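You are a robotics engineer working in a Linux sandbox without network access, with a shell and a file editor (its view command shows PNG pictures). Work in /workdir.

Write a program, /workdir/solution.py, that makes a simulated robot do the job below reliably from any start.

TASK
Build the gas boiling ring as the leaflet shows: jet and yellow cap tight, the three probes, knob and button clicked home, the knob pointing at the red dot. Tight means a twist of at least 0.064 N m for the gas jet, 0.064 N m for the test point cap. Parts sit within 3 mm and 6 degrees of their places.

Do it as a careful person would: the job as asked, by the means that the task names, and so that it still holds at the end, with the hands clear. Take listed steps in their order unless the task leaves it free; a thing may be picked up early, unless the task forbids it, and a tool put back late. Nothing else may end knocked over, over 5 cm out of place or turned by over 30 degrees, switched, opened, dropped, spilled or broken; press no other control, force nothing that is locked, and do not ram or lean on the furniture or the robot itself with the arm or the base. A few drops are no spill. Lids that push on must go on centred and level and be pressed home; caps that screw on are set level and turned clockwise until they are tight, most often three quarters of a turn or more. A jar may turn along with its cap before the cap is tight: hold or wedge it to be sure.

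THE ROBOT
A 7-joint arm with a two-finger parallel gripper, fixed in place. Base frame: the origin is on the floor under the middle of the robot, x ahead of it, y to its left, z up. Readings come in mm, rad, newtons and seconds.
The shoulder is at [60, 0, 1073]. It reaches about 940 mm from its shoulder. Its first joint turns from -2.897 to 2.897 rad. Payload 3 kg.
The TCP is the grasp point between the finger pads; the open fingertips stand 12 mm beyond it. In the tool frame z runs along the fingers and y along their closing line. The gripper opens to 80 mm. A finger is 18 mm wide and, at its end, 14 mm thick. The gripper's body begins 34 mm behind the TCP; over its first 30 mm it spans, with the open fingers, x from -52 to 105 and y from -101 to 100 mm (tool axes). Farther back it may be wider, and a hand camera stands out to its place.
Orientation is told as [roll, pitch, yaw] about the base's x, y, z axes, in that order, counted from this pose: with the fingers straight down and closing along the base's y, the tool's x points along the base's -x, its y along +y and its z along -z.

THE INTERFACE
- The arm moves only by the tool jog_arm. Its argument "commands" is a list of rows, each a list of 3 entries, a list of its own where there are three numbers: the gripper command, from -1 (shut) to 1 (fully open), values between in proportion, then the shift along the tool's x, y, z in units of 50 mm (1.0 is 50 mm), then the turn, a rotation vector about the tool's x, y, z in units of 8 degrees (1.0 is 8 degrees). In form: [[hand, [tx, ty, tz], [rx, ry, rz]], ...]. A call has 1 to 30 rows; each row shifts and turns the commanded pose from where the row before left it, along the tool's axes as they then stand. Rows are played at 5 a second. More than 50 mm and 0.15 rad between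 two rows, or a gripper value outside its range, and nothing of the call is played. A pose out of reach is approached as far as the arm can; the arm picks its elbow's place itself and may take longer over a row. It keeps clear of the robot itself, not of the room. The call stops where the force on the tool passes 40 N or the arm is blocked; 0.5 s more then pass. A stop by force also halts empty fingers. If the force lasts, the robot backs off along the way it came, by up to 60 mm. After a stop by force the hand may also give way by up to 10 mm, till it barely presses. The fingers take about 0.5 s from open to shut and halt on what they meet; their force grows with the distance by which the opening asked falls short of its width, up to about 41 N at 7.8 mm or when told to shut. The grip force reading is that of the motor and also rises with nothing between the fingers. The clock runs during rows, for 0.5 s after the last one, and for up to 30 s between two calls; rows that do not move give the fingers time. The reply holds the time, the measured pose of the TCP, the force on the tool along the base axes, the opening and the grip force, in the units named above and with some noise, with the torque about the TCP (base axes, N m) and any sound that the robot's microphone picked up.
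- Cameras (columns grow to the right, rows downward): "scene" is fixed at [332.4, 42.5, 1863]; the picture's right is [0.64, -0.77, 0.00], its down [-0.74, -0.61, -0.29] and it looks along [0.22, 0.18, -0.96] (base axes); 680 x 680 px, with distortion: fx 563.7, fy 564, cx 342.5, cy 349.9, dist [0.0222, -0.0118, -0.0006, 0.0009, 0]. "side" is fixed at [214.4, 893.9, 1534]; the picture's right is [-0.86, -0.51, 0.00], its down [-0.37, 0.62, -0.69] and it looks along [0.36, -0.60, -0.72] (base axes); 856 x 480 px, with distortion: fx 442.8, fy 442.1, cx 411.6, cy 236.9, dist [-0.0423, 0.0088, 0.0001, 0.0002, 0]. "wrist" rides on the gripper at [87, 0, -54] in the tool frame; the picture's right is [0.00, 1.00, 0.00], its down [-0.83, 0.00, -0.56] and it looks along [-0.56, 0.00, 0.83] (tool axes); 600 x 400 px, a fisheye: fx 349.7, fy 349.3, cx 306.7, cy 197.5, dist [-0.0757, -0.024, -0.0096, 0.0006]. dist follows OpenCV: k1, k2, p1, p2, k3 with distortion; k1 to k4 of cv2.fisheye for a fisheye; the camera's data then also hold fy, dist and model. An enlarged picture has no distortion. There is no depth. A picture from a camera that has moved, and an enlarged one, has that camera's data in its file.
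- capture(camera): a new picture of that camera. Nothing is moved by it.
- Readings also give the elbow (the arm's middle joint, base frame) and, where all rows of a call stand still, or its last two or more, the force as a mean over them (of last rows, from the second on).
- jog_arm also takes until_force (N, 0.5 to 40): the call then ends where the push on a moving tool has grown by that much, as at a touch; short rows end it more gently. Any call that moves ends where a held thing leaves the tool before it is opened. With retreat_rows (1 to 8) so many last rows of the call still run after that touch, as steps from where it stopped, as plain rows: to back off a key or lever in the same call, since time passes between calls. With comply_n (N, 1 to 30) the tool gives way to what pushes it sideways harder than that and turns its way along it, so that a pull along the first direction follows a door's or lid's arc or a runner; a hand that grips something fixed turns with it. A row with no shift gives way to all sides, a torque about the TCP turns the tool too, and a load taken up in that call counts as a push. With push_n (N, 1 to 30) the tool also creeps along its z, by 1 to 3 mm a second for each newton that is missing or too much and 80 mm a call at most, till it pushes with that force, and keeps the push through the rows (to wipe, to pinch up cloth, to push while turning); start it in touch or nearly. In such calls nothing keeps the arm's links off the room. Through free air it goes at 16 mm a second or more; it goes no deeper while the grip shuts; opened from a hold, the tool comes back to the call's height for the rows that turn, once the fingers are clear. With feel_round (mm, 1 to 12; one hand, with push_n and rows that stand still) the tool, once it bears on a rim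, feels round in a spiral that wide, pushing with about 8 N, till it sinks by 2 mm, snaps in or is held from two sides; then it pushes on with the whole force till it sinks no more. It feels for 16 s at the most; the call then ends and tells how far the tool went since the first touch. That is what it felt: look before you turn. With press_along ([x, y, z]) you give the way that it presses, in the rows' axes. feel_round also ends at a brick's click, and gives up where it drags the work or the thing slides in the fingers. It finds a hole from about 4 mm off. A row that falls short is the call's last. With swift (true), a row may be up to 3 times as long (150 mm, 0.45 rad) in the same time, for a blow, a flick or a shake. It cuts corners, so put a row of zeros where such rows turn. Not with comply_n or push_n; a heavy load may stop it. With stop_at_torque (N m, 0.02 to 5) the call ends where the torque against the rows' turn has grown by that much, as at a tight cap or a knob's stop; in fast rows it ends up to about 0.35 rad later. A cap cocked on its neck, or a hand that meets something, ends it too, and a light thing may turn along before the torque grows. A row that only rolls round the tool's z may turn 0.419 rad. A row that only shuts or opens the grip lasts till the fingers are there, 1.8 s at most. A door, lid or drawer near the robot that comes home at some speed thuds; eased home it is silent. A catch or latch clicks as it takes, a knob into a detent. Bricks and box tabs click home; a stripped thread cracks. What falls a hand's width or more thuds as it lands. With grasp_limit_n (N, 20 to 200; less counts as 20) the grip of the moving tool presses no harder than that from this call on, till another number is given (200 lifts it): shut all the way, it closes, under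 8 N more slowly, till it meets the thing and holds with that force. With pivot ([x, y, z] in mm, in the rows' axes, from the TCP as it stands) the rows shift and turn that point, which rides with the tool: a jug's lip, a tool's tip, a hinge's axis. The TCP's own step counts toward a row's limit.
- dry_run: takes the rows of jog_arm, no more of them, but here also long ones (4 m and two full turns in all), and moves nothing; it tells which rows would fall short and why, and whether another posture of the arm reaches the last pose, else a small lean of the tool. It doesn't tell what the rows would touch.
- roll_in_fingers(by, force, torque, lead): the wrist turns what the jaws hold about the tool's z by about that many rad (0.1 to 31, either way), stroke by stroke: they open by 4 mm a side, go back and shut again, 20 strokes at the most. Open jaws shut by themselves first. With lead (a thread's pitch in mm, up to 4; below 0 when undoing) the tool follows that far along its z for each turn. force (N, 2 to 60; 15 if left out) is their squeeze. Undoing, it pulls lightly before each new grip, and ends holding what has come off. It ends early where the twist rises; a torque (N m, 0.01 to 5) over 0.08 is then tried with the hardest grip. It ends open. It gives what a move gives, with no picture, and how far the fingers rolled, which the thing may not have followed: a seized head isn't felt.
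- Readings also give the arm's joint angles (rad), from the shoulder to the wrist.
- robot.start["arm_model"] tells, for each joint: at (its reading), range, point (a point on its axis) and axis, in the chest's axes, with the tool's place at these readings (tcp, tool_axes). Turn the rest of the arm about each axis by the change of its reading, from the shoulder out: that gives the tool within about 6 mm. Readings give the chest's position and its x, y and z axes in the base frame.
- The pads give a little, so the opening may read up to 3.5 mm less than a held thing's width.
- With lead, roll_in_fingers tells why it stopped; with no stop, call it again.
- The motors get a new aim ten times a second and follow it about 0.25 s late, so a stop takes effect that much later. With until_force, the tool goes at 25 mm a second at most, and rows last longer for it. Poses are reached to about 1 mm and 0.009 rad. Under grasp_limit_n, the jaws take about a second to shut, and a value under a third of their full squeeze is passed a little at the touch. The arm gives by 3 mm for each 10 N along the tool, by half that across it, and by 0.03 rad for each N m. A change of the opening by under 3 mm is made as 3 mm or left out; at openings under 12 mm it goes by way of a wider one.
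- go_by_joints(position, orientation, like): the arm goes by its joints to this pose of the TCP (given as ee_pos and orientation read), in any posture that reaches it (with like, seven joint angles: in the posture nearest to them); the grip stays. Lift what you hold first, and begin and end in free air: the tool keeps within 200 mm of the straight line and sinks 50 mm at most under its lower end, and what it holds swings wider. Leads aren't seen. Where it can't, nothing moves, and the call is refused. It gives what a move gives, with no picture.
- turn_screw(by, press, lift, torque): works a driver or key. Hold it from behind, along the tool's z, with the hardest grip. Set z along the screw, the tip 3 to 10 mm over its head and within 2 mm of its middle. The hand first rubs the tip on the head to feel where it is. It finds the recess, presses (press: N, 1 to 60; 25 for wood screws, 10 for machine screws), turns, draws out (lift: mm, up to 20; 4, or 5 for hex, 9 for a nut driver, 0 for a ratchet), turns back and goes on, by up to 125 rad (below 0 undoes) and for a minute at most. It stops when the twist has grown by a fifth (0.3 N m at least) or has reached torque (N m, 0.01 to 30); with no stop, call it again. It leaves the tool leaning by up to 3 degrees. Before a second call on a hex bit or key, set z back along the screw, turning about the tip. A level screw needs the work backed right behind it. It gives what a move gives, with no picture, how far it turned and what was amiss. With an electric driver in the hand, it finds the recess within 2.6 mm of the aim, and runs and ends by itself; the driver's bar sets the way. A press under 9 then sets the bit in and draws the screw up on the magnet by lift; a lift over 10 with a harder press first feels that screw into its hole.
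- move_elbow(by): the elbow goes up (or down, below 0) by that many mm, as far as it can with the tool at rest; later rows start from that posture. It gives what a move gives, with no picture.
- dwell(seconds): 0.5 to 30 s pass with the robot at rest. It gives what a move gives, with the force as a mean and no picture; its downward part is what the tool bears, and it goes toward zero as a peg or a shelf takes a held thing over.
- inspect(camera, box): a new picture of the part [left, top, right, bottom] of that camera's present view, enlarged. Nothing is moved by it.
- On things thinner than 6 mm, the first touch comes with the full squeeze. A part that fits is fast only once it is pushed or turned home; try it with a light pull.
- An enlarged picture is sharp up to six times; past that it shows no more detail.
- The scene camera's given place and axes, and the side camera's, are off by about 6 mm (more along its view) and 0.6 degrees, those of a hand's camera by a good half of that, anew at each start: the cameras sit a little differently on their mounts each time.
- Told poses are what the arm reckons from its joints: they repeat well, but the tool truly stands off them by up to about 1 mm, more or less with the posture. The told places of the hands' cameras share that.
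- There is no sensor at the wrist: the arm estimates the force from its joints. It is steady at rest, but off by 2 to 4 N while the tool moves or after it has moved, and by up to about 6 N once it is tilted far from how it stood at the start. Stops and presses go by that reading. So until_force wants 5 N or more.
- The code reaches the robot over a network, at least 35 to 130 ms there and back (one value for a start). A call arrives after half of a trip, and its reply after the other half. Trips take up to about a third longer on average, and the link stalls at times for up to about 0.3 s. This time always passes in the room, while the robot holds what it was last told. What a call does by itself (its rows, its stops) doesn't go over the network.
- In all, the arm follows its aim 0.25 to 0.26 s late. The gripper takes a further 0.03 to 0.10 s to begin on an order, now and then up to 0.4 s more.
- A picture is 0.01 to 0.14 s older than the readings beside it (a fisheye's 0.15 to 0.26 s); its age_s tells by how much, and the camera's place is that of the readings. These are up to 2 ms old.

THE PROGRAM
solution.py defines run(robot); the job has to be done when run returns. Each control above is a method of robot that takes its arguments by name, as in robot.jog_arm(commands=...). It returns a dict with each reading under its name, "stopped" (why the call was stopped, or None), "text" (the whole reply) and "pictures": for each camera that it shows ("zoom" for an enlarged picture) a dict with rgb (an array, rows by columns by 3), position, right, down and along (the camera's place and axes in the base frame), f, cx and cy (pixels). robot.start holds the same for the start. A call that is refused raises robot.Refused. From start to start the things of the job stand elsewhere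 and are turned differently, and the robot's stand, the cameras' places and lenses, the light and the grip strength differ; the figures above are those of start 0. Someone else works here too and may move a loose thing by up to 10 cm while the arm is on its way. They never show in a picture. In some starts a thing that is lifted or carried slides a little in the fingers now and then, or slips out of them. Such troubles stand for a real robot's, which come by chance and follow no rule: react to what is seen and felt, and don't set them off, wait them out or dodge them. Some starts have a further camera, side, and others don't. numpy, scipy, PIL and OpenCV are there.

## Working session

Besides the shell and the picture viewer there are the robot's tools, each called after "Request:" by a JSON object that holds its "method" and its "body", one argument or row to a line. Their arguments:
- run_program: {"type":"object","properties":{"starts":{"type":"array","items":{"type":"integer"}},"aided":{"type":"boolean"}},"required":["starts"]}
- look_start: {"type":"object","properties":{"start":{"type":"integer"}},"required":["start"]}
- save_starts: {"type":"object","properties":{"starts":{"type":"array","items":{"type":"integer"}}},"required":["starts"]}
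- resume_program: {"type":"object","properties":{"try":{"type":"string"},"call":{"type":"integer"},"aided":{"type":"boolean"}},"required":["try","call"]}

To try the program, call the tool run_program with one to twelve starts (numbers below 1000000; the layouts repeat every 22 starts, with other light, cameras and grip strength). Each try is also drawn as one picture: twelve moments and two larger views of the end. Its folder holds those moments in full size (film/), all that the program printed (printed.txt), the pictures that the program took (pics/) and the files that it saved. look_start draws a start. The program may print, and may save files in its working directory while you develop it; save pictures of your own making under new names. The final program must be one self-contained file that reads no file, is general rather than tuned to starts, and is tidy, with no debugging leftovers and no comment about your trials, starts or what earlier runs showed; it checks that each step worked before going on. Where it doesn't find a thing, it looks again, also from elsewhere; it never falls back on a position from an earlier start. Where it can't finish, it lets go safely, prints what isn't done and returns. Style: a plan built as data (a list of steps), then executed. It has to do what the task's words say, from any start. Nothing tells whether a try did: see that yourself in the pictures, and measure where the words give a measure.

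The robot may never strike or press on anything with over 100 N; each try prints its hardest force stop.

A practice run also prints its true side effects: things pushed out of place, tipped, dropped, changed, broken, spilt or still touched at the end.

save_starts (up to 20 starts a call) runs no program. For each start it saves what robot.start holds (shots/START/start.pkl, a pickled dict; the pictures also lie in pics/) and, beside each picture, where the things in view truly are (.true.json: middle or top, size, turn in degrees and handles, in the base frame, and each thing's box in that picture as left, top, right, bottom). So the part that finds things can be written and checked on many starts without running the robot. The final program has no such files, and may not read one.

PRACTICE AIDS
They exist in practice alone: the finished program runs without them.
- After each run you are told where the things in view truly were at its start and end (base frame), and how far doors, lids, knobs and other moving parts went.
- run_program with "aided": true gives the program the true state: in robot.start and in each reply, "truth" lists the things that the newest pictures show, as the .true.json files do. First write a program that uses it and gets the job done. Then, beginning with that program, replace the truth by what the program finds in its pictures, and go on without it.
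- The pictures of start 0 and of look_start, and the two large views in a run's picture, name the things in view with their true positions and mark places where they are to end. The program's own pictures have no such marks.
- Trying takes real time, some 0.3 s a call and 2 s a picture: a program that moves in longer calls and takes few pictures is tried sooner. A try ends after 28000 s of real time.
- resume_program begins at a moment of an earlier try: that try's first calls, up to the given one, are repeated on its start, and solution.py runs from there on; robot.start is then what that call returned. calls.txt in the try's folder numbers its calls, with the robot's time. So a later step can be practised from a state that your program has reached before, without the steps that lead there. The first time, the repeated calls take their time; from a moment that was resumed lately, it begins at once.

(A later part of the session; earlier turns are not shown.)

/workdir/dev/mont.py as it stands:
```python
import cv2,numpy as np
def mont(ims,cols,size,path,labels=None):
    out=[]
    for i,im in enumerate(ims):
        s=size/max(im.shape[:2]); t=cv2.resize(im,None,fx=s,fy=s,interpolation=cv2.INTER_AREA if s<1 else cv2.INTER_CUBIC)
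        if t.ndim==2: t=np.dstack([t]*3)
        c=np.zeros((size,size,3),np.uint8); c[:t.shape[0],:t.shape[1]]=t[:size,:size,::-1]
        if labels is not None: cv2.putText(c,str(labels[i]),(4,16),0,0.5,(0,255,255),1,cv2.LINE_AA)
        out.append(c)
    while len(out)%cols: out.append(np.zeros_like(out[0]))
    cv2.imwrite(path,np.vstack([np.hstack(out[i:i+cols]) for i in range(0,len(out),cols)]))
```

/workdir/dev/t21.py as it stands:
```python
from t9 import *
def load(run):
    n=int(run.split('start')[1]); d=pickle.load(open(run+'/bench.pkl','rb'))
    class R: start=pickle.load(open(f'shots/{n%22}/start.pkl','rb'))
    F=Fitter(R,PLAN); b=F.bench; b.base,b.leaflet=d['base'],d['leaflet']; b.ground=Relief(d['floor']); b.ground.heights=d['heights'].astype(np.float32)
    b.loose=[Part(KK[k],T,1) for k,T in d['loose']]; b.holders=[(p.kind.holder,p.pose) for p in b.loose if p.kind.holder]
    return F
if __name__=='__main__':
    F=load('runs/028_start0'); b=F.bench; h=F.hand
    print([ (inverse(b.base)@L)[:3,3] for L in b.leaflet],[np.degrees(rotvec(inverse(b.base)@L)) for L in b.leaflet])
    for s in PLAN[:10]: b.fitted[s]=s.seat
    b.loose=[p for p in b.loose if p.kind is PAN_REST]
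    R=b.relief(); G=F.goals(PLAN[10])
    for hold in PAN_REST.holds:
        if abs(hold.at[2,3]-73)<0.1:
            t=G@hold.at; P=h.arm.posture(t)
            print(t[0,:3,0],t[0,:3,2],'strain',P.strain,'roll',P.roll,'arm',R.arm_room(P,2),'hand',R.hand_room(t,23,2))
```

```bash
cd /workdir && grep inspect runs/054_start98/calls.txt | awk '$1>270 && $1<360' | tr '\n' ';'; python dev/raw.py runs/054_start98 286,288,291,298 2 560; cat src/i_bench.py
```

```text
271 704.3 s inspect;283 724.8 s inspect;286 731.4 s inspect;288 736.1 s inspect;291 760.3 s inspect;295 775.6 s inspect;298 782.7 s inspect;303 797.1 s inspect;305 803.1 s inspect;309 818.2 s inspect;312 824.6 s inspect;316 839.9 s inspect;318 844.8 s inspect;322 860.3 s inspect;324 865.4 s inspect;328 880.4 s inspect;331 887.1 s inspect;336 905.0 s inspect;339 911.8 s inspect;342 922.4 s inspect;345 934.7 s inspect;347 963.2 s inspect;349 965.8 s inspect;351 968.5 s inspect;353 973.7 s inspect;356 982.1 s inspect;

# ---------------------------------------------------------------- what stands on the bench

ROLLERS = (JET, YELLOW_CAP, BUTTON)


@dataclass(eq=False)
class Part:
    kind: Kind
    pose: np.ndarray = None
    score: float = 0.0

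    @property
    def middle(self):
        return apply(self.pose, self.kind.mesh.middle)

    def batches(self, anyhow=False):
        """The holds on it as it lies, with the makeshift ones if it is only to be moved."""
        kind, upright = self.kind, self.pose[2, 2] > 0.9
        spare = makeshift(kind, *rotvec(self.pose)) if anyhow and not (upright and kind.holder) else []
        return kind.batches + ([] if upright else kind.prone_batches) + spare

    def overlaps(self, other, share=0.35):
        """Whether more than that share of the one lies over or under the other."""
        ours, theirs = (apply(part.pose, part.kind.mesh.skin(part.kind.mesh.size / 14)[0]) for part in (self, other))
        if np.linalg.norm(self.middle - other.middle) > self.kind.mesh.size + other.kind.mesh.size:
            return False
        near = np.linalg.norm(ours[:, None, :2] - theirs[:, :2], axis=-1) < 5
        return max(near.any(axis=0).mean(), near.any(axis=1).mean()) > share

    def echoes(self, other):
        """Whether it may be just the other part, seen again and mistaken."""
        ours, theirs = self.kind, other.kind
        unlike = ours.mesh.size > 1.8 * theirs.mesh.size or ours.paint in VIVID and theirs.paint == 'black'
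        return (ours.paint == theirs.paint or not unlike) and self.overlaps(other)


def nearest(T, parts):
    return min(parts, key=lambda part: apart(part.pose, T))


def find_base(view, guess):
    """The base's pose near a guess of its middle, and how surely the picture shows it."""
    poses = [spot(*guess, yaw) for yaw in circle(72)]
    found = [fit(BASE, T, [view], [20, 20, 10, 1e-3, 1e-3, 0.1], (10, 6, 4, 2.5, 1.5), count=400)
             for _, T in search(view, lambda T: BASE, poses, 150, 6)[:4]]
    T, support = max(found, key=lambda pair: pair[1][0])
    return T, support[0]


def calibrate(base, views):
    """The base's pose, and how the hand's camera sits on its mount, from pictures of the base and the fingers."""
    meshes = [BASE] * len(views) + [fingers(round(view.opening, 1)) for view in views]

    def placed(values):
        return base @ pose(values[:3], values[3:6]), pose(values[6:9], values[9:])

    def settled(values, reaches):
        def seen(values):
            T, mount = placed(values)
            return [apply(inverse(trace.view.told @ mount) @ (T if mesh is BASE else trace.view.tool), trace.points)
                    for trace, mesh in zip(traces, meshes)]

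        for reach in reaches:
            T, mount = placed(values)
            for view in views:
                view.camera = view.told @ mount
            traces = [Trace(view, BASE, T, reach, 500, hand_screens(view)) for view in views]
            traces += [Trace(view, mesh, view.tool, reach, 150) for view, mesh in zip(views, meshes[len(views):])]
            values = adjust(traces, seen, values, [15, 15, 15, 1e-3, 1e-3, 0.05, 4, 4, 5, 0.008, 0.008, 0.008], reach)
        return np.array([trace.support(points, 0.5) for trace, points in zip(traces, seen(values))]), values

    rough = settled(np.zeros(12), (12, 8, 5, 3, 2))[1]
    deeper = np.r_[-Z, np.zeros(3), (inverse(views[0].told) @ views[0].tool)[:3, 2], np.zeros(3)]
    supports, values = max((settled(rough + depth * deeper, (2, 1.5, 1, 0.8)) for depth in range(-12, 13, 3)),
                           key=lambda pair: pair[0].sum())
    return *placed(values), supports[:len(views)].min()


def colour_cast(base, views):
    """The hues that the light lends to the bare steel of the base's plate."""
    plate = apply(base, [(x, y, 0) for x in range(-100, 101, 8) for y in range(-150, 101, 8)])
    tones = np.vstack([view.rgb[tuple(pixels[view.inside(pixels)].astype(int).T[::-1])]
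                       for view in views for pixels in [view.project(plate)]])
    warm, sunny, light = hues(tones)
    usable = (light > 40) & (light < 240)
    return np.median([warm[usable], sunny[usable]], axis=1) if usable.sum() > 50 else (0, 0)


def find_leaflet(view, front):
    """The leaflet's pose, given a frame at the base's far edge whose y points away from the robot."""
    poses = [front @ spot(x, 70, 0, turn) for x in (-120, 0, 120) for turn in np.radians(np.arange(-36, 37, 3))]
    found = [fit(LEAFLET, T, [view], [20, 20, 1, 1e-3, 1e-3, 0.1], (10, 6, 4), count=300)
             for _, T in search(view, lambda T: LEAFLET, poses, 90, 5, 'steel')[:6]]
    scores = [support[0] * paint_share(view, LEAFLET, T, 'steel') for T, support in found]
    return found[np.argmax(scores)][0], max(scores)


def from_above(views, masks, height):
    """The masks of the pictures as they fall on a level, on the grid of a height map."""
    for view, mask in zip(views, masks):
        to_camera = inverse(view.camera)
        origin = apply(to_camera, (Relief.CORNER, Relief.CORNER, height))
        lens = np.array([[view.f, 0, view.middle[0]], [0, view.f, view.middle[1]], [0, 0, 1]])
        warp = lens @ np.c_[to_camera[:3, 1::-1] * Relief.CELL, origin]
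        yield cv2.warpPerspective(mask, warp, (Relief.COUNT,) * 2, flags=cv2.INTER_LINEAR | cv2.WARP_INVERSE_MAP)


def patches(mask, least):
    """The outlines of the mask's patches of at least that area."""
    mask = cv2.morphologyEx(mask.astype(np.uint8), cv2.MORPH_OPEN, np.ones((3, 3)))
    mask = cv2.morphologyEx(mask, cv2.MORPH_CLOSE, np.ones((17, 17)))
    lines = cv2.findContours(mask, cv2.RETR_EXTERNAL, cv2.CHAIN_APPROX_NONE)[0]
    return [line for line in lines if cv2.contourArea(line) > least]


def cloth_in(view, floor):
    """1 where the picture shows the bundle of cloth, and far below 0 where it surely shows something else."""
    outline = np.zeros(view.rgb.shape[:2], np.float32)
    scale = view.scale(view.on_plane(view.size / 2, floor))
    lines = patches(paint(view, 'orange') > 0.5, 2500 * scale ** 2)
    if lines:
        cv2.fillConvexPoly(outline, cv2.convexHull(np.vstack(lines)), 1)
    other = np.maximum(paint(view, 'bench'), paint(view, 'clear') - paint(view, 'steel') - paint(view, 'copper'))
    return outline - 10 * (1 - outline) * other


def rectangle(line):
    """The corners of the rectangle whose sides run along the most of an outline."""
    points, found = line[:, 0] - line[:, 0].mean(axis=0), []
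    for angle in np.radians(np.arange(0, 90, 0.5)):
        ways = np.array([level(angle + quarter)[:2] for quarter in circle(4)])
        counts = [np.bincount(np.rint(reach[reach > 0.7 * reach.max()]).astype(int)) for reach in ways @ points.T]
        votes = [ndimage.gaussian_filter1d(count.astype(float), 0.8, mode='constant') for count in counts]
        sides = ways * [[np.argmax(vote)] for vote in votes]
        found.append((sum(map(max, votes)), sides + np.roll(sides, 1, axis=0)))
    return np.rint(max(found, key=lambda pair: pair[0])[1] + line[:, 0].mean(axis=0)).astype(np.int32)


def map_ground(views, floor):
    """The bench's top with its mats and the cloth."""
    ground = Relief(floor)
    green, bench = (sum(from_above(views, [paint(view, name) for view in views], floor + MAT))
                    for name in ('green', 'bench'))
    for line in patches(green > 0.5 * bench + 0.02, 20000 / Relief.CELL ** 2):
        cv2.fillConvexPoly(ground.heights, rectangle(line), floor + MAT)
    masks = [cloth_in(view, floor) for view in views]
    for height in floor + np.arange(10, CLOTH, 10):
        lines = patches(sum(from_above(views, masks, height)) > 0.5, 1000 / Relief.CELL ** 2)
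        cv2.fillPoly(ground.heights, sorted(lines, key=cv2.contourArea)[-1:], float(height + 10))
    ground.soft = ground.heights > floor + 2 * MAT
    return ground


def in_the_open(view, kind, T, ground):
    """How fully the picture shows that part, with the bench or the base round it (0 to 1)."""
    middle = apply(T, kind.mesh.middle)
    height = ground.support(middle)
    ring = np.r_[middle[:2], height] + np.array([level(a) for a in circle(24)]) * (kind.mesh.size * 0.55 + 9)
    around = paint_at(view, 'bench' if height < ground.floor + 30 else 'clear', ring).sum() / 24
    return paint_share(view, kind.mesh, T, 'clear') * ramp(around, 0.1, 0.4)


def promise(view, kind, T, ground):
    """How far a rough match deserves a closer look; a black part's does not if all round it is black, too."""
    spill = paint_at(view, 'black', halo(view, kind.shown(T), T)).sum() / 24 * (kind.paint == 'black')
    return (0.3 + in_the_open(view, kind, T, ground)) * (1 - spill) ** 2


def leads(views, kind, ground, blocks, fallen):
    """The places at which the pictures roughly show a part of that kind, the likeliest first: (place, picture)."""
    turns = kind.lies(False)[:24 if kind is PAN_REST else 1] + (kind.lies(True)[::2] if fallen else [])
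    marks = []
    for view in views:
        marks += [(score * promise(view, kind, T, ground), apply(T, kind.mesh.middle), view)
                  for score, T in sweep(view, kind, ground, blocks, turns)]
        view.slim()
    return [(place, view) for _, place, view in sorted(marks, key=lambda mark: -mark[0])]


def find_parts(views, ground, blocks, wanted, others, fallen):
    """The wanted kinds' parts in the pictures and their close rivals, the surest first, each in a place of its own."""
    found = []
    for view in views:
        view.known = others
    for kind in sorted(set(wanted), key=lambda kind: -kind.mesh.size):
        screens = [(part.kind.mesh, part.pose) for part in others if part.kind.paint == kind.paint]
        larger = [part for part in found if part.score > SURE
                  and part.kind.paint == kind.paint and part.kind.mesh.size > 2 * kind.mesh.size]
        ways = (False, True) if fallen or kind in ROLLERS else (False,)
        places = {view: [] for view in views}
        for place, view in leads(views, kind, ground, blocks, fallen):
            fresh = all(np.linalg.norm(place - other) > 12 for other in places[view])
            taken = any(np.linalg.norm((place - part.middle)[:2]) < part.kind.mesh.size / 2 for part in larger)
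            if fresh and not taken and sum(map(len, places.values())) < 4 * (1 + fallen + wanted.count(kind)):
                places[view].append(place)
        for view in views:
            for place in places[view]:
                T, scores = recognise(kind, [view], place, 12, ground, ways, screens=screens, keen=fallen)
                found.append(Part(kind, T, scores[0] * in_the_open(view, kind, T, ground)))
            view.slim()
    parts = []
    for part in sorted(found, key=lambda part: -part.score):
        spare = wanted.count(part.kind) - sum(other.kind is part.kind for other in parts)
        least = FAINT if fallen else RIVAL if spare <= 0 else SEEN
        if part.score > least and spare > -2 and not any(map(part.echoes, [*others, *parts])):
            parts.append(part)
    return parts


class Bench:
    """What is known of the bench: the base, the ground, the loose parts and those that are fitted."""

    def __init__(self):
        self.base, self.leaflet, self.ground = None, None, Relief(BENCH_HEIGHT + 280)
        self.loose, self.holders, self.missed, self.fitted = [], [], [], {}

    def built(self):
        return [Part(step.kind, self.base @ at, 1.0) for step, at in self.fitted.items()]

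    def screens(self, point, without=None):
        """The parts and holders that may stand in the way of a close look at the point."""
        holders = [(mesh, T) for mesh, T in self.holders if without and 20 < apart(T, without.pose) < 150]
        return holders + [(part.kind.mesh, part.pose) for part in self.loose + self.built()
                          if part is not without and np.linalg.norm(part.middle - point) < 200]

    def relief(self, *without):
        """All that stands on the bench; or all that is firm, other than parts that are to be taken."""
        relief = self.ground.copy(firm=bool(without))
        solids = [(part.kind.mesh, part.pose) for part in self.loose + self.built()
                  if not any(other.kind is part.kind and apart(other.pose, part.pose) < 1 for other in without)]
        for mesh, T in solids + self.holders + ([] if self.base is None else [(BASE, self.base)]):
            relief.add(mesh, T)
        return relief

    def note_holder(self, part):
        """Notes where the holder is that an upright part stands in, if it needs one and stands on the bench."""
        if part.kind.holder and part.pose[2, 2] > 0.98 and part.pose[2, 3] < self.ground.floor + 2 * MAT:
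            self.holders = [(mesh, T) for mesh, T in self.holders if apart(T, part.pose) > 20]
            self.holders.append((part.kind.holder, spot(*part.pose[:3, 3], heading(part.pose[:, 0]))))

    def admits(self, part, least=SEEN):
        """Whether to believe in a loose part there; it takes more where the fingers have shut on nothing."""
        middle = apply(inverse(self.base), part.middle)
        inside = np.any((np.linalg.norm(FITTINGS[:, :2] - middle[:2], axis=1) < 3) & (FITTINGS[:, 2] > middle[2] + 2))
        walled = middle[2] < -8 and np.all(np.abs(middle[:2] - (0, -24)) < (122, 146))
        misses = sum(np.linalg.norm(place - part.middle) < 12 for place in self.missed)
        return (part.score > least + 0.07 * misses and np.linalg.norm(part.middle[:2]) < 1050
                and not walled and (part.kind.mesh.size > 40 or not inside))

    def furnish(self, ground):
        """Takes that as the ground, with the base and the leaflet on it."""
        self.ground = ground
        ground.add(PLATE_TOP, self.base)
        for T in self.leaflet:
            ground.add(LEAFLET, T)

    def bare_round(self, part, width):
        """Takes the mats and the cloth round a part to end sooner by that width; the fingers feel if they don't."""
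        ground, foot = self.ground, apply(part.pose, part.kind.mesh.corners)[:, 2].min()
        reach = int(part.kind.mesh.size / 2 + 30) // 2
        patch = tuple(slice(at - reach, at + reach + 1) for at in ground.cells(part.middle))
        heights = ground.heights[patch]
        doubted = (ground.soft[patch] | (heights < ground.floor + 2 * MAT)) & (heights > foot)
        pared = ndimage.minimum_filter(np.where(ground.soft[patch], ground.floor, heights), width + 1)
        heights[doubted] = np.maximum(pared, foot)[doubted]

    def blocks(self, highest):
        """The middles of squares that cover the bench within reach of the base, where it is no higher than that."""
        middle, square = self.place(0, 0), np.arange(-12, 13) * BLOCK
        right, away = self.place(1, 0) - middle, self.place(0, 1) - middle
        places = [middle + (x, y, 0) for x in square for y in square
                  if abs(right @ (x, y, 0)) < 660 and -300 < away @ (x, y, 0) < 260]
        places = [np.r_[place[:2], self.ground.support(place)] for place in places]
        return [place for place in places if place[2] < self.ground.floor + highest]

    def free_places(self, relief, radius, shoulder):
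        """A few flat and roomy places on the mats and on the base, well within reach."""
        places = [self.place(right, away) for right in range(-480, 481, 15) for away in range(-180, 181, 15)]
        places = np.array([place for place in places if relief.is_flat(place, radius)])
        places[:, 2] = relief.under(places)
        rise = places[:, 2] - relief.floor
        places = places[(np.abs(rise - MAT) < 1) | (np.abs(rise - PLATE) < 2)]
        crowding = sum(ramp(relief.under(places, margin) - places[:, 2], 0, 40) for margin in (30, 60, 100))
        picked = []
        awkward = np.abs(np.linalg.norm((places - shoulder)[:, :2], axis=1) - 540) / 100
        for place in places[np.argsort(crowding + awkward)]:
            if len(picked) < 6 and all(np.linalg.norm(place - other) > 90 for other in picked):
                picked.append(place)
        return picked

    def place(self, right, away):
        """A point of the bench's top, counted from the base's middle as the robot sees it."""
        middle = apply(self.base, (0, -24, -PLATE))
        back = self.base[:3, 1] * np.sign(self.base[:3, 1] @ middle)
        return middle + right * np.cross(back, Z) + away * back
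```

View /workdir/v/a.png

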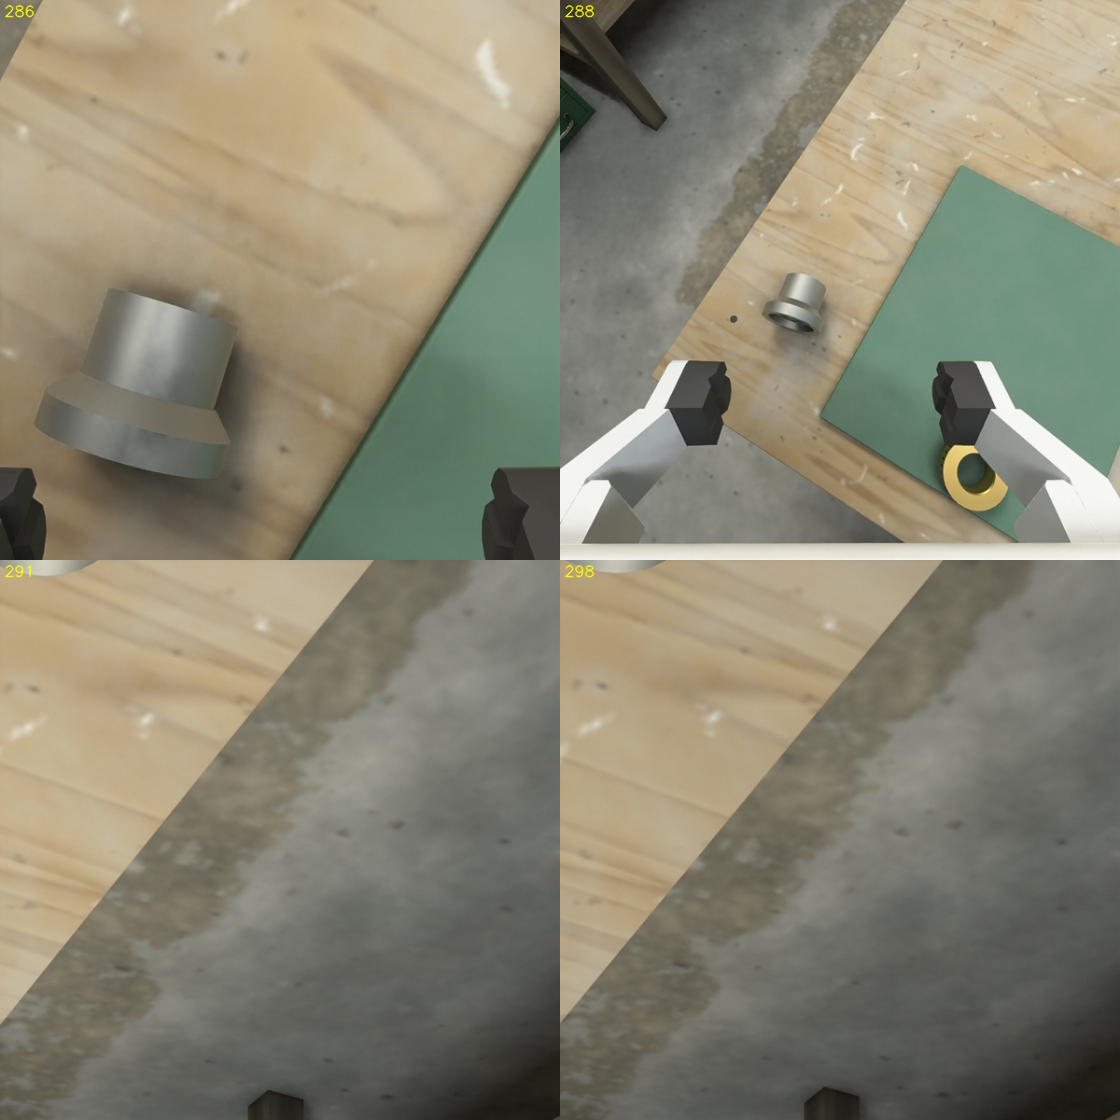

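```bash
cd /workdir && cat src/b_fit.py; ls dev; cat dev/t62.py; cat dev/trace.py
```

```text
# ---------------------------------------------------------------- pictures and edge fitting

VIVID = ('red', 'yellow', 'brass', 'copper', 'blue', 'white')


class View:
    """An undistorted picture with the camera's told pose, and the colour cast of its light."""

    def __init__(self, picture, mount=None, cast=(0, 0), tool=None, opening=None):
        self.rgb = np.ascontiguousarray(picture['rgb'])
        self.f, self.middle = picture['f'], np.array([picture['cx'], picture['cy']])
        axes = np.array([picture['right'], picture['down'], picture['along']], float).T
        self.told = pose(picture['position'], Rotation.from_matrix(axes).as_matrix())
        self.camera = self.told if mount is None else self.told @ mount
        self.cast, self.tool, self.opening = cast, tool, opening
        self.size = np.array(self.rgb.shape[1::-1])
        self.known, self.kept = [], {}

    @property
    def eye(self):
        return self.camera[:3, 3]

    def flatten(self, points):
        return points[..., :2] / np.maximum(points[..., 2:], 1e-3) * self.f + self.middle

    def project(self, points):
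        return self.flatten(apply(inverse(self.camera), points))

    def rays(self, pixels):
        flat = (np.asarray(pixels, float) - self.middle) / self.f
        return unit(np.concatenate([flat, np.ones_like(flat[..., :1])], axis=-1)) @ self.camera[:3, :3].T

    def on_plane(self, pixels, height):
        rays = self.rays(pixels)
        return self.eye + rays * (height - self.eye[2]) / np.minimum(rays[..., 2:], -1e-3)

    def scale(self, point):
        """Pixels to a mm at that point."""
        return self.f / max(apply(inverse(self.camera), point)[2], 1.0)

    def inside(self, pixels, margin=0.0):
        return np.all((pixels >= margin) & (pixels <= self.size - 1 - margin), axis=-1)

    def sees(self, points, screens):
        """Which of the points are hidden by none of the screens, each a mesh with its pose."""
        seen = np.ones(len(points), bool)
        for mesh, T in screens:
            seen[seen] = ~mesh.hides(apply(inverse(T), self.eye), apply(inverse(T), points[seen]))
        return seen

    def cover(self, mesh, T, margin=3):
        """The pixels that the solids cover, and so many more round them."""
        mask = np.zeros(self.rgb.shape[:2], np.uint8)
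        corners = np.rint(self.project(apply(T, mesh.corners))).clip(-9999, 9999).astype(np.int32)
        for triangle in corners[mesh.triangles]:
            cv2.fillConvexPoly(mask, triangle, 1)
        return cv2.dilate(mask, np.ones((2 * margin + 1, 2 * margin + 1), np.uint8)) > 0

    def smooth(self, sigma, colour=None):
        """The picture blurred, with a like contrast in dark and light parts; a vivid paint is a layer of its own."""
        sigma = round(2 ** (round(2 * np.log2(sigma)) / 2), 2)
        key = sigma, colour if colour in VIVID else None
        if key not in self.kept and key[1]:
            self.kept[key] = np.dstack([self.smooth(sigma), 70 * cv2.GaussianBlur(paint(self, colour), (0, 0), sigma)])
        elif key not in self.kept:
            self.kept[key] = 20 * np.sqrt(cv2.GaussianBlur(self.rgb.astype(np.float32), (0, 0), sigma) + 8)

    def grain(self, sigma, colour):
        """Where the picture has edges and which way they face, as vectors at twice their angle."""
        key = 'grain', round(2 * np.log2(max(sigma, 0.7))), colour if colour in VIVID else None
        if key not in self.kept:
            sigma = 2 ** (key[1] / 2)
            tones = self.smooth(max(0.5 * sigma, 0.7), colour)
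            dx, dy = (cv2.Sobel(tones, -1, *order) * max(0.5 * sigma, 1.2) / 3 for order in ((1, 0), (0, 1)))
            power = dot(dx, dx) + dot(dy, dy)
            facing = np.dstack([dot(dx, dx) - dot(dy, dy), 2 * dot(dx, dy)]) / (power + 250)[..., None]
            self.kept[key] = cv2.GaussianBlur(facing, (0, 0), sigma)

    def slim(self):
        """Frees the memory of the blurred copies; they are made again when needed."""
        self.kept = {key: layer for key, layer in self.kept.items() if key == 'paints'}

    def sample(self, pixels, sigma=1.0, colour=None):
        grid = pixels.astype(np.float32).reshape(len(pixels), -1, 2)
        out = cv2.remap(self.smooth(sigma, colour), grid, None, cv2.INTER_LINEAR, borderMode=cv2.BORDER_REPLICATE)
        return out.reshape(*pixels.shape[:-1], -1)


class Trace:
    """A mesh's visible edges in one view, each with the picture's edges that cross its normal."""

    def __init__(self, view, mesh, T, reach, count, screens=(), colour=None):
        self.view, self.colour = view, colour
        eye = apply(inverse(T), view.eye)
        corners = view.project(apply(T, mesh.corners))
        low, high = np.clip(corners.min(0), 0, view.size), np.clip(corners.max(0), 0, view.size)
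        focus = view.eye + view.rays((low + high) / 2) * np.linalg.norm(eye - mesh.corners.mean(0))
        self.scale = view.scale(focus)
        spacing = max(5 * np.linalg.norm(high - low) / count, 2.0) / self.scale
        edges, share, rim = mesh.outline(eye, spacing)
        points, tangents = mesh.along(edges, share)
        world = apply(T, points)
        pixels = view.project(world)
        keep = view.inside(pixels, 4) & (apply(inverse(view.camera), world)[:, 2] > 10)
        keep[keep] = view.sees(world[keep], screens)
        self.edges, self.share, self.rim = edges[keep], share[keep], rim[keep]
        self.points, self.pixels = points[keep], pixels[keep]
        way = unit(view.project(apply(T, self.points + 0.1 * tangents[keep])) - self.pixels)
        self.normals = way[:, ::-1] * [1, -1]
        self._search(way, reach * self.scale)

    def _search(self, way, reach):
        step = max(reach / 14, 0.7)
        half = int(max(reach / step, 4)) + 2
        if not len(way):
            self.offsets = self.strength = np.zeros((0, 2 * half - 3))
            return
        across = np.arange(-half, half + 1) * step
        sigma = max(0.9 * step, 1.0)
        grid = (self.pixels[:, None, None] + across[None, :, None, None] * self.normals[:, None, None]
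                + np.array([-2.0, 0, 2.0])[None, None, :, None] * sigma * way[:, None, None])
        tones = self.view.sample(grid, sigma, self.colour)
        slope = np.linalg.norm((tones[:, 2:] - tones[:, :-2]).mean(axis=2), axis=-1) / (2 * step)
        drift = np.linalg.norm(tones[:, 2:-2, 2] - tones[:, 2:-2, 0], axis=-1) / (4 * sigma)
        a, b, c = slope[:, :-2], slope[:, 1:-1], slope[:, 2:]
        contrast = np.maximum(b - 1.2 * drift, 0) * np.hypot(sigma, 1.2) * 1.45
        peak = (b > a) & (b >= c) & (contrast > 3.5)
        self.offsets = across[2:-2] + step * 0.5 * (a - c) / np.minimum(a - 2 * b + c, -1e-6)
        self.strength = np.where(peak, contrast / (contrast + 12), 0)

    def match(self, seen, tolerance):
        """The misses (mm) of the points, given in camera axes, and the weight of each."""
        moved = self.slide(seen)
        miss = moved[:, None] - self.offsets / self.scale
        worth = self.strength / (1 + (miss / tolerance) ** 2)
        best = np.argmax(worth, axis=1)[:, None]
        miss = np.take_along_axis(miss, best, 1)[:, 0]
        return miss, np.take_along_axis(self.strength, best, 1)[:, 0] / (1 + (miss / tolerance) ** 2) ** 2

    def support(self, seen, tolerance):
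        """How well the picture's edges bear out the points (0 to 1)."""
        weights = self.match(seen, max(tolerance, 1 / self.scale))[1]
        return float(weights.sum() / (len(weights) + 5))

    def slide(self, seen):
        return np.sum((self.view.flatten(seen) - self.pixels) * self.normals, axis=1) / self.scale


def adjust(traces, seen, values, spread, reach, centre=0.0, rounds=5):
    """Robust least squares: seen(values) gives each trace's points in its camera's axes."""
    values, spread = np.array(values, float), np.array(spread, float)
    nudges = np.diag(np.minimum(spread * 1e-2, 1e-3))
    now = seen(values)
    moved = np.concatenate([t.slide(p) for t, p in zip(traces, now)])
    slopes = np.array([(np.concatenate([t.slide(p) for t, p in zip(traces, seen(values + d))]) - moved) / d.sum()
                       for d in nudges]).T
    for tolerance in reach * np.geomspace(0.7, 0.25, rounds):
        pairs = [t.match(p, max(tolerance, 0.6 / t.scale)) for t, p in zip(traces, now)]
        miss, weight = (np.concatenate(part) for part in zip(*pairs))
        weight = weight / (reach * 0.8) ** 2
        normal = slopes.T @ (slopes * weight[:, None]) + np.diag(spread ** -2)
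        values -= np.linalg.solve(normal, slopes.T @ (miss * weight) + (values - centre) / spread ** 2)
        now = seen(values)
    return values
base3.pkl
build.py
collect.py
colours.py
cols.pkl
crop.py
drops.py
e1.py
e2.py
e3.py
e4.py
e5.py
e6.py
e7.py
e8.py
ed.py
first.py
fitbase.py
fitfing.py
fithand.py
fitparts.py
gauges.py
ground.py
lib.py
mkp.py
mont.py
mounts3.pkl
near.py
p.py
pfit.py
raw.py
res.py
routes.py
show.py
showlog.py
solution_048.py
src_024
src_035
src_041
src_043
src_045
src_046
src_047
src_048
src_052b
src_pre
sum.sh
t1.py
t10.py
t11.py
t12.py
t13.py
t14.py
t15.py
t16.py
t17.py
t18.py
t19.py
t2.py
t20.py
t21.py
t22.py
t23.py
t24.py
t25.py
t26.py
t27.py
t28.py
t29.py
t3.py
t30.py
t31.py
t32.py
t33.py
t34.py
t35.py
t36.py
t37.py
t38.py
t39.py
t4.py
t40.py
t5.py
t50.py
t51.py
t52.py
t53.py
t54.py
t55.py
t56.py
t6.py
t60.py
t61.py
t62.py
t63.py
t64.py
t65.py
t7.py
t8.py
t9.py
trace.py
x0.py
x1.py
from lib import *
import resource,pickle
class R:
    start=pickle.load(open(sorted(glob.glob('shots/*/start.pkl'))[0],'rb'))
    class Refused(Exception): pass
def mem(): return resource.getrusage(resource.RUSAGE_SELF).ru_maxrss//1024
KINDS={k.name:k for k in list(globals().values()) if isinstance(k,Kind)}
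def setup(run,done):
    F=Fitter(R,PLAN); b=F.bench; d=pickle.load(open(run+'/bench.pkl','rb'))
    b.base,b.leaflet=d['base'],d['leaflet']; b.ground=Relief(d['floor']); b.ground.heights[:]=d['heights']
    b.loose=[Part(KINDS[n],T,0.6) for n,T in d['loose']]
    for p in b.loose: b.note_holder(p)
    for s in PLAN[:done]:
        b.loose.remove(next(p for p in b.loose if p.kind is s.kind)); b.fitted[s]=s.seat
    return F
if __name__=='__main__':
    F=setup('runs/052_start84',6); b,h=F.bench,F.hand; s=PLAN[6]
    p=next(p for p in b.loose if p.kind is BODY); p.pose=shifted(p.pose,np.array([955.1,69.1,762])-p.middle)
    def T(name,f):
        t=time.time(); r=f(); print(name,f'{time.time()-t:.1f}s',mem(),'MB',r if not isinstance(r,np.ndarray) else r[0],flush=True); return r
    print(mem())
    T('grip',lambda:h.plan_grip(p,F.goals(s)).cost)
    T('batches',lambda:(len(p.batches(True)),sum(map(len,p.batches(True)))))
    if T('can_take',lambda:h.can_take(p)):
        T('halt',lambda:h.plan_halt(p,F.goals(s)))
    else: T('room',lambda:F.make_room(p))
# development wrapper: logs to trace.txt, saves views
import pickle, time, traceback, os, resource
np.set_printoptions(precision=1, suppress=True, linewidth=200)
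_log = open('trace.txt', 'w'); _t0 = time.time(); _S = dict(n=0, truth={}, views=[], fitter=None)
def LOG(*a):
    print(f"[{_S['n']}]", *a, file=_log, flush=True)
def _wrap(cls, name, after):
    inner = getattr(cls, name)
    def outer(self, *a, **k):
        r = inner(self, *a, **k); after(self, r, *a, **k); return r
    setattr(cls, name, outer)
def _call(self, r, control, **k):
    _S['n'] += 1
    m = resource.getrusage(0).ru_maxrss // 1024
    if m > _S.get('mem', 0) + 15: _S['mem'] = m; LOG('MEMORY', m)
    for t in r.get('truth', []):
        old = [v for key, v in _S['truth'].items() if key[0] == t['name']]
        if old:
            o = min(old, key=lambda v: np.linalg.norm(np.subtract(v['centre'], t['centre'])))
            d = np.subtract(t['centre'], o['centre']); f = _S['fitter']
            if np.linalg.norm(d) > 1.5 and not (t['name'] == 'pan rest' and 50 < np.linalg.norm(d)) and not (f and f.hand.held and f.hand.held.kind.name == t['name']):
                LOG('   MOVED', t['name'], d, 'tilt', o['tilt'], t['tilt'])
        _S['truth'] = {key: v for key, v in _S['truth'].items() if key[0] != t['name'] or t['name'] == 'pan rest'}
        _S['truth'][(t['name'], round(t['centre'][0] / 25), round(t['centre'][1] / 25))] = t
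    odd = [l.replace('the force on the tool changed by as much as was asked', 'touch').split('; the commanded')[0] for l in r['text'].split('\n') if l.startswith(('heard', 'stopped', 'rolled', 'note')) or 'short' in l]
    if control not in ('jog_arm', 'inspect') or odd or 'push_n' in k:
        LOG('   ', control, {a: b for a, b in k.items() if a in ('push_n', 'until_force', 'feel_round')}, r.get('ee_pos'), 'F', r.get('force'), 'w', r.get('grip_width'), odd)
_wrap(Arm, 'call', _call)
def _err(kind, T):
    ts = [t for t in _S['truth'].values() if t['name'] == kind.name]
    m = apply(T, kind.mesh.middle); tilt = np.degrees(angle_between(T[:3, 2], Z))
    if not ts: return f'at {m} tilt {tilt:.0f}'
    t = min(ts, key=lambda t: np.linalg.norm(m - t['centre']))
    return f"at {m} tilt {tilt:.0f} err {m - t['centre']} truetilt {t['tilt']}"
def _keep(tag, view, solids):
    d = {k: v for k, v in view.__dict__.items() if k not in ('kept', 'rgb', 'known')}
    _S['views'].append((view.number, tag, d, solids))
def _zoom(self, view, *a, **k): view.number = _S['n']; _S['view'] = view
_wrap(Eyes, 'zoom', _zoom)
_find_base = find_base
def find_base(view, guess):
    T, s = _find_base(view, guess); LOG('find_base', T[:3, 3], f'{s:.2f}'); _keep('base', view, [('base', T)]); return T, s
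_calibrate = calibrate
def calibrate(base, views):
    T, M, s = _calibrate(base, views); LOG('calibrate', T[:3, 3], M[:3, 3], rotvec(M) * 1000, f'{s:.2f}')
    for v in views: _keep('cal', v, [('base', T)])
    return T, M, s
_find_parts = find_parts
def find_parts(views, *a):
    t = time.time(); P = _find_parts(views, *a)
    LOG(f'find_parts {time.time() - t:.0f}s wanted {len(a[2])} found {len(P)}')
    for p in P: LOG('     ', p.kind.name, f'{p.score:.2f}', _err(p.kind, p.pose))
    for v in views: _keep('tile', v, [(p.kind.name, p.pose) for p in P])
    return P
def _refine(self, r, part, views, radius):
    LOG('  refine', part.kind.name, r, f'{part.score:.2f}', _err(part.kind, part.pose)); _keep('refine', views[-1], [(part.kind.name, part.pose)])
_wrap(Scout, 'refine', _refine)
def _plan(self, r, part, *a, **k):
    if len(a) < 3: return
    if r.tool is None: return LOG('  plan none')
    at = inverse(part.pose) @ r.tool
    LOG('  plan', f'cost {r.cost:.1f} at {at[:3, 3]} hold lean {np.degrees(angle_between(-at[:3, 2], Z)):.0f} tool x {r.tool[:3, 0]} z {r.tool[:3, 2]}')
_wrap(Hand, 'plan_halt', lambda self, r, *a: LOG('  HALT', r[0][:3, 3], r[0][:3, 2]))
_wrap(Hand, 'plan_grip', _plan)
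_wrap(Hand, 'lower', lambda self, r, *a, **k: LOG(f'  lower {r:.1f}', (self.arm.tool - a[0])[:2, 3], 'F', self.arm.reading['force']))
_wrap(Hand, 'grasp', lambda self, r, part, w: LOG(f'  grasp {self.arm.opening:.1f}/{w.width} gap {w.gap} skew {0 if w.entry is None else np.linalg.norm(rotvec(inverse(w.at) @ w.entry)):.1f}', self.held.pose[:3, 3]))
_fit = fit
def fit(mesh, T, views, *a, **k):
    r = _fit(mesh, T, views, *a, **k)
    if mesh is BASE: _S['base'] = (views[-1], r[1][0], (r[0] - T)[:3, 3])
    return r
_likeness = likeness
def likeness(*a):
    r = _likeness(*a); _S.setdefault('like', []).append(r.mean()); return r
_gauge = Scout.gauge
def gauge(self, *a, **k):
    before = self.hand.held.pose.copy(); _S['like'] = []
    try: return _gauge(self, *a, **k)
    finally:
        after = self.hand.held.pose
        LOG('  gauge', (after - before)[:3, 3], np.degrees(rotvec(after @ inverse(before))), f"{_S['like'][0]:.2f} {max(_S['like']):.2f} n{len(_S['like'])}", _err(self.hand.held.kind, self.hand.carried))
        _keep('gauge', _S['view'], [(self.hand.held.kind.name, self.hand.carried), ('base', self.bench.base)])
Scout.gauge = gauge
_wrap(Scout, 'follow_base', lambda self, r, view: LOG(f"     base {_S['base'][1]:.2f}", _S['base'][2]))
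def _seat(self, r, step, views):
    m = inverse(step.seat) @ r[0]
    LOG('  seat', step.name, m[:3, 3], np.degrees(rotvec(m)), f"{r[1]:.2f}"); _keep('seat', views[-1], [(step.kind.name, self.bench.base @ r[0]), ('base', self.bench.base)])
_wrap(Scout, 'seat_of', _seat)
_wrap(Fitter, 'offer', lambda self, r, step: LOG('  offered', (inverse(self.seated(step).pose) @ self.hand.carried)[:3, 3]))
_wrap(Fitter, 'review', lambda self, r: LOG('  REVIEWED', [s.name for s in self.left()][:3]))
_wrap(Hand, 'nudge', lambda self, r, part, s: LOG('  NUDGED', part.middle))
_wrap(Fitter, 'make_room', lambda self, r, part: LOG('  NEIGHBOUR of', part.kind.name, 'is', r and r.kind.name, r and r.middle))
_wrap(Fitter, 'best_stand', lambda self, r, *a: r and LOG('  STAND', r.seat[:3, 3], r.seat[:2, 0]))
_wrap(Fitter, 'recover', lambda self, r: LOG('  RECOVERED', bool(self.hand.held)))
def _performed(self, r, step):
    LOG('STEP', step.name, r, f"clock {self.arm.reading['clock']:.0f} real {time.time() - _t0:.0f}")
_wrap(Fitter, 'perform', _performed)
_wrap(Fitter, '__init__', lambda self, r, *a: _S.update(fitter=self))
TROUBLES = Hitch
_init = Hitch.__init__
Hitch.__init__ = lambda self, *a: (LOG('HITCH', *a), _init(self, *a))[1]
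_run = run
def run(robot):
    try: _run(robot)
    except Exception: LOG(traceback.format_exc()); print(traceback.format_exc()[-600:])
    pickle.dump(_S['views'], open('views.pkl', 'wb'))
def _prepared(self, r):
    b = self.bench
    pickle.dump(dict(base=b.base, leaflet=b.leaflet, floor=b.ground.floor, heights=b.ground.heights.astype(np.float16), loose=[(p.kind.name, p.pose) for p in b.loose]), open('bench.pkl', 'wb'))
_wrap(Fitter, 'prepare', _prepared)
```

```bash
cd /workdir && cat dev/lib.py dev/show.py; wc -l dev/drops.py; cat dev/drops.py | head -70; ls -t dev/*.py | head -20; grep -h "refine .* True" runs/04[5-9]_*/trace.txt runs/05*/trace.txt | grep -v "tilt [0-9]$" | awk '{$1="";print}' | sort | uniq | grep -E "burner body|spill ring|thermo|pilot|igniter|bezel" | head -80
```

```text
import glob,pickle,sys,os,json,time
sys.path.insert(0,'/workdir/dev')
from mont import mont
for _f in sorted(glob.glob('/workdir/src/*.py')):
    exec(compile(open(_f).read(),_f,'exec'))
np.set_printoptions(precision=2,suppress=True,linewidth=170)
def draw(view,mesh,T,count=700,im=None,screens=(),col=None):
    im=view.rgb.copy() if im is None else im
    t=Trace(view,mesh,T,0.5,count,screens)
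    if not len(t.points): return im
    m,w=t.match(apply(inverse(view.camera)@T,t.points),max(0.25,1/t.scale))
    for p,ww in zip(t.pixels,w):
        cv2.circle(im,(int(p[0]*8),int(p[1]*8)),8,col or ((0,255,0) if ww>0.15 else (255,0,255)),-1,cv2.LINE_AA,3)
    return im
def asview(d):
    v=View.__new__(View); v.cast=(0,0); v.known=[]; v.__dict__.update(d); v.kept={}; return v
def loadlog(run):
    log,truth=pickle.load(open(run+'/log.pkl','rb')); return [(n,asview(d)) for n,d in log],truth
from lib import *
KINDS={k.name:k.mesh for k in list(globals().values()) if isinstance(k,Kind)}; KINDS['base']=BASE
def views(run):
    out=[]; calls=[int(l.split()[0]) for l in open(run+'/calls.txt') if 'inspect' in l]; pngs=sorted(glob.glob(run+'/pics/*_zoom.png'),key=lambda p:int(os.path.basename(p).split('_')[0])); file=dict(zip(calls[-len(pngs):],pngs))
    V=pickle.load(open(run+'/views.pkl','rb')); nums=sorted({v[0] for v in V}); off=min(file)-V[0][0]; keys=sorted(file); f2={}
    for n in nums:
        while n+off not in file and n+off<keys[-1]: off+=1
        f2[n]=file.get(n+off)
    file=f2
    for n,tag,d,solids in V:
        if os.environ.get("TAG",tag)!=tag: continue
        v=asview(d); v.rgb=cv2.imread(file[n])[...,::-1].copy(); out.append((n,tag,v,solids))
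    return out
if __name__=='__main__':
    run=glob.glob('runs/'+sys.argv[1]+'*')[0] if not sys.argv[1].startswith('runs') else sys.argv[1]
    want=sys.argv[2].split(','); cols=int(sys.argv[3]) if len(sys.argv)>3 else 4; size=int(sys.argv[4]) if len(sys.argv)>4 else 400
    ims,labels=[],[]
    for n,tag,v,solids in views(run):
        if (tag in want or str(n) in want) and f'{n} {tag}' not in labels:
            im=v.rgb.copy()
            if len(sys.argv)<6:
              for name,T in solids:
                try: im=draw(v,KINDS[name],T,300 if name=='base' else 90,im)
                except Exception as e: pass
            ims.append(im); labels.append(f'{n} {tag}')
    mont(ims,cols,size,'v/a.png',labels)
48 dev/drops.py
# offline: plausible fallen poses on the height map, and whether the planner has a way to take them
from t21 import *
from multiprocessing import Pool
def settle(kind,R,place,rng):
    P=kind.mesh.cloud(3.0); P=P[rng.permutation(len(P))[:500]]; P=np.vstack([P,kind.mesh.corners[::max(1,len(kind.mesh.corners)//100)]])
    c=kind.mesh.core(400).mean(axis=0) if kind is PAN_REST else kind.mesh.middle; P=P-c
    Q=Rotation.from_rotvec(level(rng.uniform(0,7))*rng.uniform(0.2,1.9 if kind.mesh.size<45 or kind.holder or kind is BODY else 0.7))*Rotation.from_rotvec(Z*rng.uniform(0,7))
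    xy=np.array(place[:2]); 
    def h(M,xy):
        W=np.einsum('nij,pj->npi',M,P); W[...,:2]+=xy[:,None]
        return -R.room(W,0)
    z=h(Q.as_matrix()[None],xy[None])[0]
    for it in range(260):
        s=10**rng.uniform(-1.2,0,(32,1)); d=rng.normal(0,2.5,(32,2))*s; Qs=Rotation.from_rotvec(rng.normal(0,0.1,(32,3))*s)*Q
        zs=h(Qs.as_matrix(),xy+d); e=zs+0.15*np.linalg.norm(d,axis=1)+1e3*(zs<z-6); i=np.argmin(e)
        if e[i]<z: z,xy,Q=zs[i],xy+d[i],Qs[i]
    return pose((*xy,z),Q.as_matrix())@pose(-c)
def scene(run,index):
    F=load(run); b=F.bench; F.scout.plate=b.base[2,3]; first=None
    for s in PLAN[:index+1]:
        p=min((p for p in b.loose if p.kind is s.kind),key=lambda p:apart(p.pose,b.base)); b.loose.remove(p)
        if s is not PLAN[index]: b.fitted[s]=s.seat
    return F,p
RUNS=sorted(r for r in glob.glob('runs/04[0134]_start*'))
def case(seed):
    rng=np.random.default_rng(seed); index=rng.choice([0,1,2,4,5,6,6,7,8,9,10,11,12,9,10,11,12,13,14,15])
    F,p=scene(RUNS[rng.integers(len(RUNS))],index); b=F.bench; s=PLAN[index]
    a,z=p.middle,F.seated(s).middle
    for _ in range(20):
        place=a+(z-a)*rng.uniform(0,1)+rng.normal(0,20,3)
        if (place-b.place(0,0))@(b.place(0,1)-b.place(0,0))>-150: break
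    part=Part(s.kind,settle(s.kind,b.relief(),place,rng),0.5); b.loose.append(part)
    return F,s,part
def judge(seed):
    F,s,part=case(seed); h=F.hand; t0=time.time(); b=F.bench
    if h.can_take(part): r='take'
    else:
        near=sorted([o for o in b.loose+[x for x in b.built() if x.kind is PAN_REST] if o is not part],key=lambda o:np.linalg.norm(o.middle-part.middle))[:8]
        r='others' if h.can_take(part,*near) else 'nudge' if h.can_nudge(part,*near) else 'STUCK'
    return seed,s.kind.name,r,apply(inverse(b.base),part.middle),np.degrees(angle_between(part.pose[:3,2],Z)),time.time()-t0
if __name__=='__main__':
    cv2.setNumThreads(1)
    seeds=range(int(sys.argv[1]),int(sys.argv[2])) if len(sys.argv)==3 else map(int,sys.argv[1].split(','))
    with Pool(2) as pool: out=pool.map(judge,list(seeds),1)
    import collections
    for k in sorted({o[1] for o in out}): print(k,dict(collections.Counter(o[2] for o in out if o[1]==k)),f'{max(o[5] for o in out if o[1]==k):.0f}s')
    for o in out:
        if o[2]=='STUCK': print(o[0],o[1],o[3].round(),f'{o[4]:.0f}')
dev/show.py
dev/t65.py
dev/p.py
dev/trace.py
dev/t64.py
dev/t63.py
dev/t62.py
dev/t61.py
dev/t60.py
dev/solution_048.py
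dev/t56.py
dev/t52.py
dev/t55.py
dev/t54.py
dev/t53.py
dev/t51.py
dev/t50.py
dev/t40.py
dev/routes.py
dev/drops.py
 refine burner body True 0.29 at [539.6 885.2 769.6] tilt 90
 refine burner body True 0.30 at [579.9 840. 769.9] tilt 45
 refine burner body True 0.30 at [593. 823. 775.1] tilt 132
 refine burner body True 0.34 at [294.8 602.2 782.7] tilt 68
 refine burner body True 0.34 at [547.1 870.8 770.5] tilt 90
 refine burner body True 0.37 at [563.5 864.3 767.8] tilt 90
 refine burner body True 0.39 at [325.7 646.4 774.4] tilt 112
 refine burner body True 0.40 at [408.3 837.7 775.2] tilt 130
 refine burner body True 0.41 at [555.3 846.3 774.6] tilt 116
 refine burner body True 0.41 at [556.1 846.3 774.6] tilt 117
 refine burner body True 0.43 at [577.8 845.9 774.5] tilt 117
 refine burner body True 0.44 at [596.3 836.3 775. ] tilt 133
 refine burner body True 0.47 at [377.6 669.7 766.4] tilt 15
 refine burner body True 0.48 at [781.1 156.8 767.5] tilt 14
 refine burner body True 0.49 at [472.5 746.6 764.5] tilt 78
 refine burner body True 0.50 at [542.3 676.8 767. ] tilt 18
 refine burner body True 0.51 at [472.1 745.9 764.5] tilt 78
 refine burner body True 0.55 at [378.3 668.7 767. ] tilt 16
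 refine burner body True 0.55 at [384.6 731.7 767.4] tilt 15
 refine burner body True 0.55 at [471.8 680.2 768. ] tilt 15
 refine burner body True 0.55 at [541.6 676.8 767. ] tilt 17
 refine burner body True 0.55 at [787.3 163. 767.9] tilt 18
 refine burner body True 0.56 at [374.5 668.7 767.6] tilt 16
 refine burner body True 0.56 at [781.6 156.4 767.5] tilt 14
 refine burner body True 0.57 at [543.9 678.9 766.7] tilt 18
 refine burner body True 0.58 at [473.3 746.8 765.3] tilt 77
 refine burner body True 0.59 at [384.2 733.6 766.8] tilt 14
 refine burner body True 0.59 at [524. 609. 766.9] tilt 13
 refine burner body True 0.60 at [362.8 598.8 766.3] tilt 13
 refine burner body True 0.60 at [533.7 654.3 766.2] tilt 14
 refine burner body True 0.60 at [543.9 678.5 767.6] tilt 18
 refine burner body True 0.62 at [362.5 599.3 766. ] tilt 13
 refine burner body True 0.62 at [385.5 732.2 766.6] tilt 14
 refine burner body True 0.63 at [362.5 598.5 767.1] tilt 13
 refine burner body True 0.63 at [362.6 598.5 766.7] tilt 13
 refine burner body True 0.63 at [471.4 680.5 767.4] tilt 14
 refine burner body True 0.63 at [523.9 608.9 766.4] tilt 14
 refine burner body True 0.63 at [532.7 654.7 766.2] tilt 14
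 refine burner body True 0.64 at [374.6 668.3 768. ] tilt 16
 refine burner body True 0.64 at [384.5 733.7 766.5] tilt 14
 refine burner body True 0.64 at [533.2 653.4 765.8] tilt 14
 refine burner body True 0.64 at [787.2 163.1 767.7] tilt 18
 refine burner body True 0.66 at [533.5 653.2 765.8] tilt 14
 refine knob bezel True 0.37 at [ 366.4 -234.3 747.4] tilt 172
 refine knob bezel True 0.43 at [473. 13.8 749.1] tilt 11
 refine knob bezel True 0.45 at [419.7 -19.8 750.4] tilt 13
 refine knob bezel True 0.45 at [421.5 -20.9 749.8] tilt 13
 refine knob bezel True 0.46 at [ 366.6 -235.1 747.1] tilt 169
 refine knob bezel True 0.46 at [ 369.7 -233.2 748.3] tilt 10
 refine knob bezel True 0.47 at [ 372.6 -270.7 750.5] tilt 13
 refine knob bezel True 0.47 at [395.7 66.5 750.3] tilt 14
 refine knob bezel True 0.49 at [ 365.7 -235.7 749. ] tilt 10
 refine knob bezel True 0.51 at [ 366.3 -235.4 749.3] tilt 10
 refine knob bezel True 0.54 at [471.8 14.4 749.1] tilt 11
 refine knob bezel True 0.54 at [471.8 15.1 749.2] tilt 10
 refine knob bezel True 0.55 at [421.5 -21.1 750.6] tilt 13
 refine knob bezel True 0.56 at [ 490.9 -132.1 749.7] tilt 11
 refine knob bezel True 0.57 at [474.1 15. 748.8] tilt 11
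 refine knob bezel True 0.57 at [543.3 215.1 751.2] tilt 15
 refine knob bezel True 0.58 at [396.4 65. 750.2] tilt 13
 refine knob bezel True 0.59 at [ 372.5 -271.1 750.8] tilt 13
 refine knob bezel True 0.59 at [ 490.8 -132.5 749.9] tilt 11
 refine knob bezel True 0.59 at [ 490.9 -132. 750.2] tilt 11
 refine knob bezel True 0.60 at [ 369.5 -233.2 748.2] tilt 10
 refine knob bezel True 0.60 at [395.7 66.7 751. ] tilt 14
 refine knob bezel True 0.60 at [420.2 -19.6 750.3] tilt 12
 refine knob bezel True 0.60 at [474.1 14.6 749.2] tilt 10
 refine knob bezel True 0.60 at [543.5 215.7 751.4] tilt 15
 refine knob bezel True 0.61 at [543.3 216.1 750.9] tilt 15
 refine knob bezel True 0.62 at [ 490.7 -132.4 750.7] tilt 12
 refine knob bezel True 0.63 at [ 493. -130.8 749. ] tilt 11
 refine knob bezel True 0.63 at [396.5 65. 749.9] tilt 14
 refine knob bezel True 0.64 at [ 493. -130.5 749.5] tilt 11
 refine knob bezel True 0.64 at [543.2 214.7 752. ] tilt 14
 refine thermocouple True 0.24 at [542.9 425.5 752.5] tilt 92
 refine thermocouple True 0.28 at [578.7 235.8 752.6] tilt 90
 refine thermocouple True 0.29 at [569.6 228.1 752.2] tilt 90
 refine thermocouple True 0.41 at [543. 425.9 752.1] tilt 90
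 refine thermocouple True 0.43 at [661.5 -79.1 775.9] tilt 13
 refine thermocouple True 0.45 at [543.4 426.2 752.3] tilt 91
```

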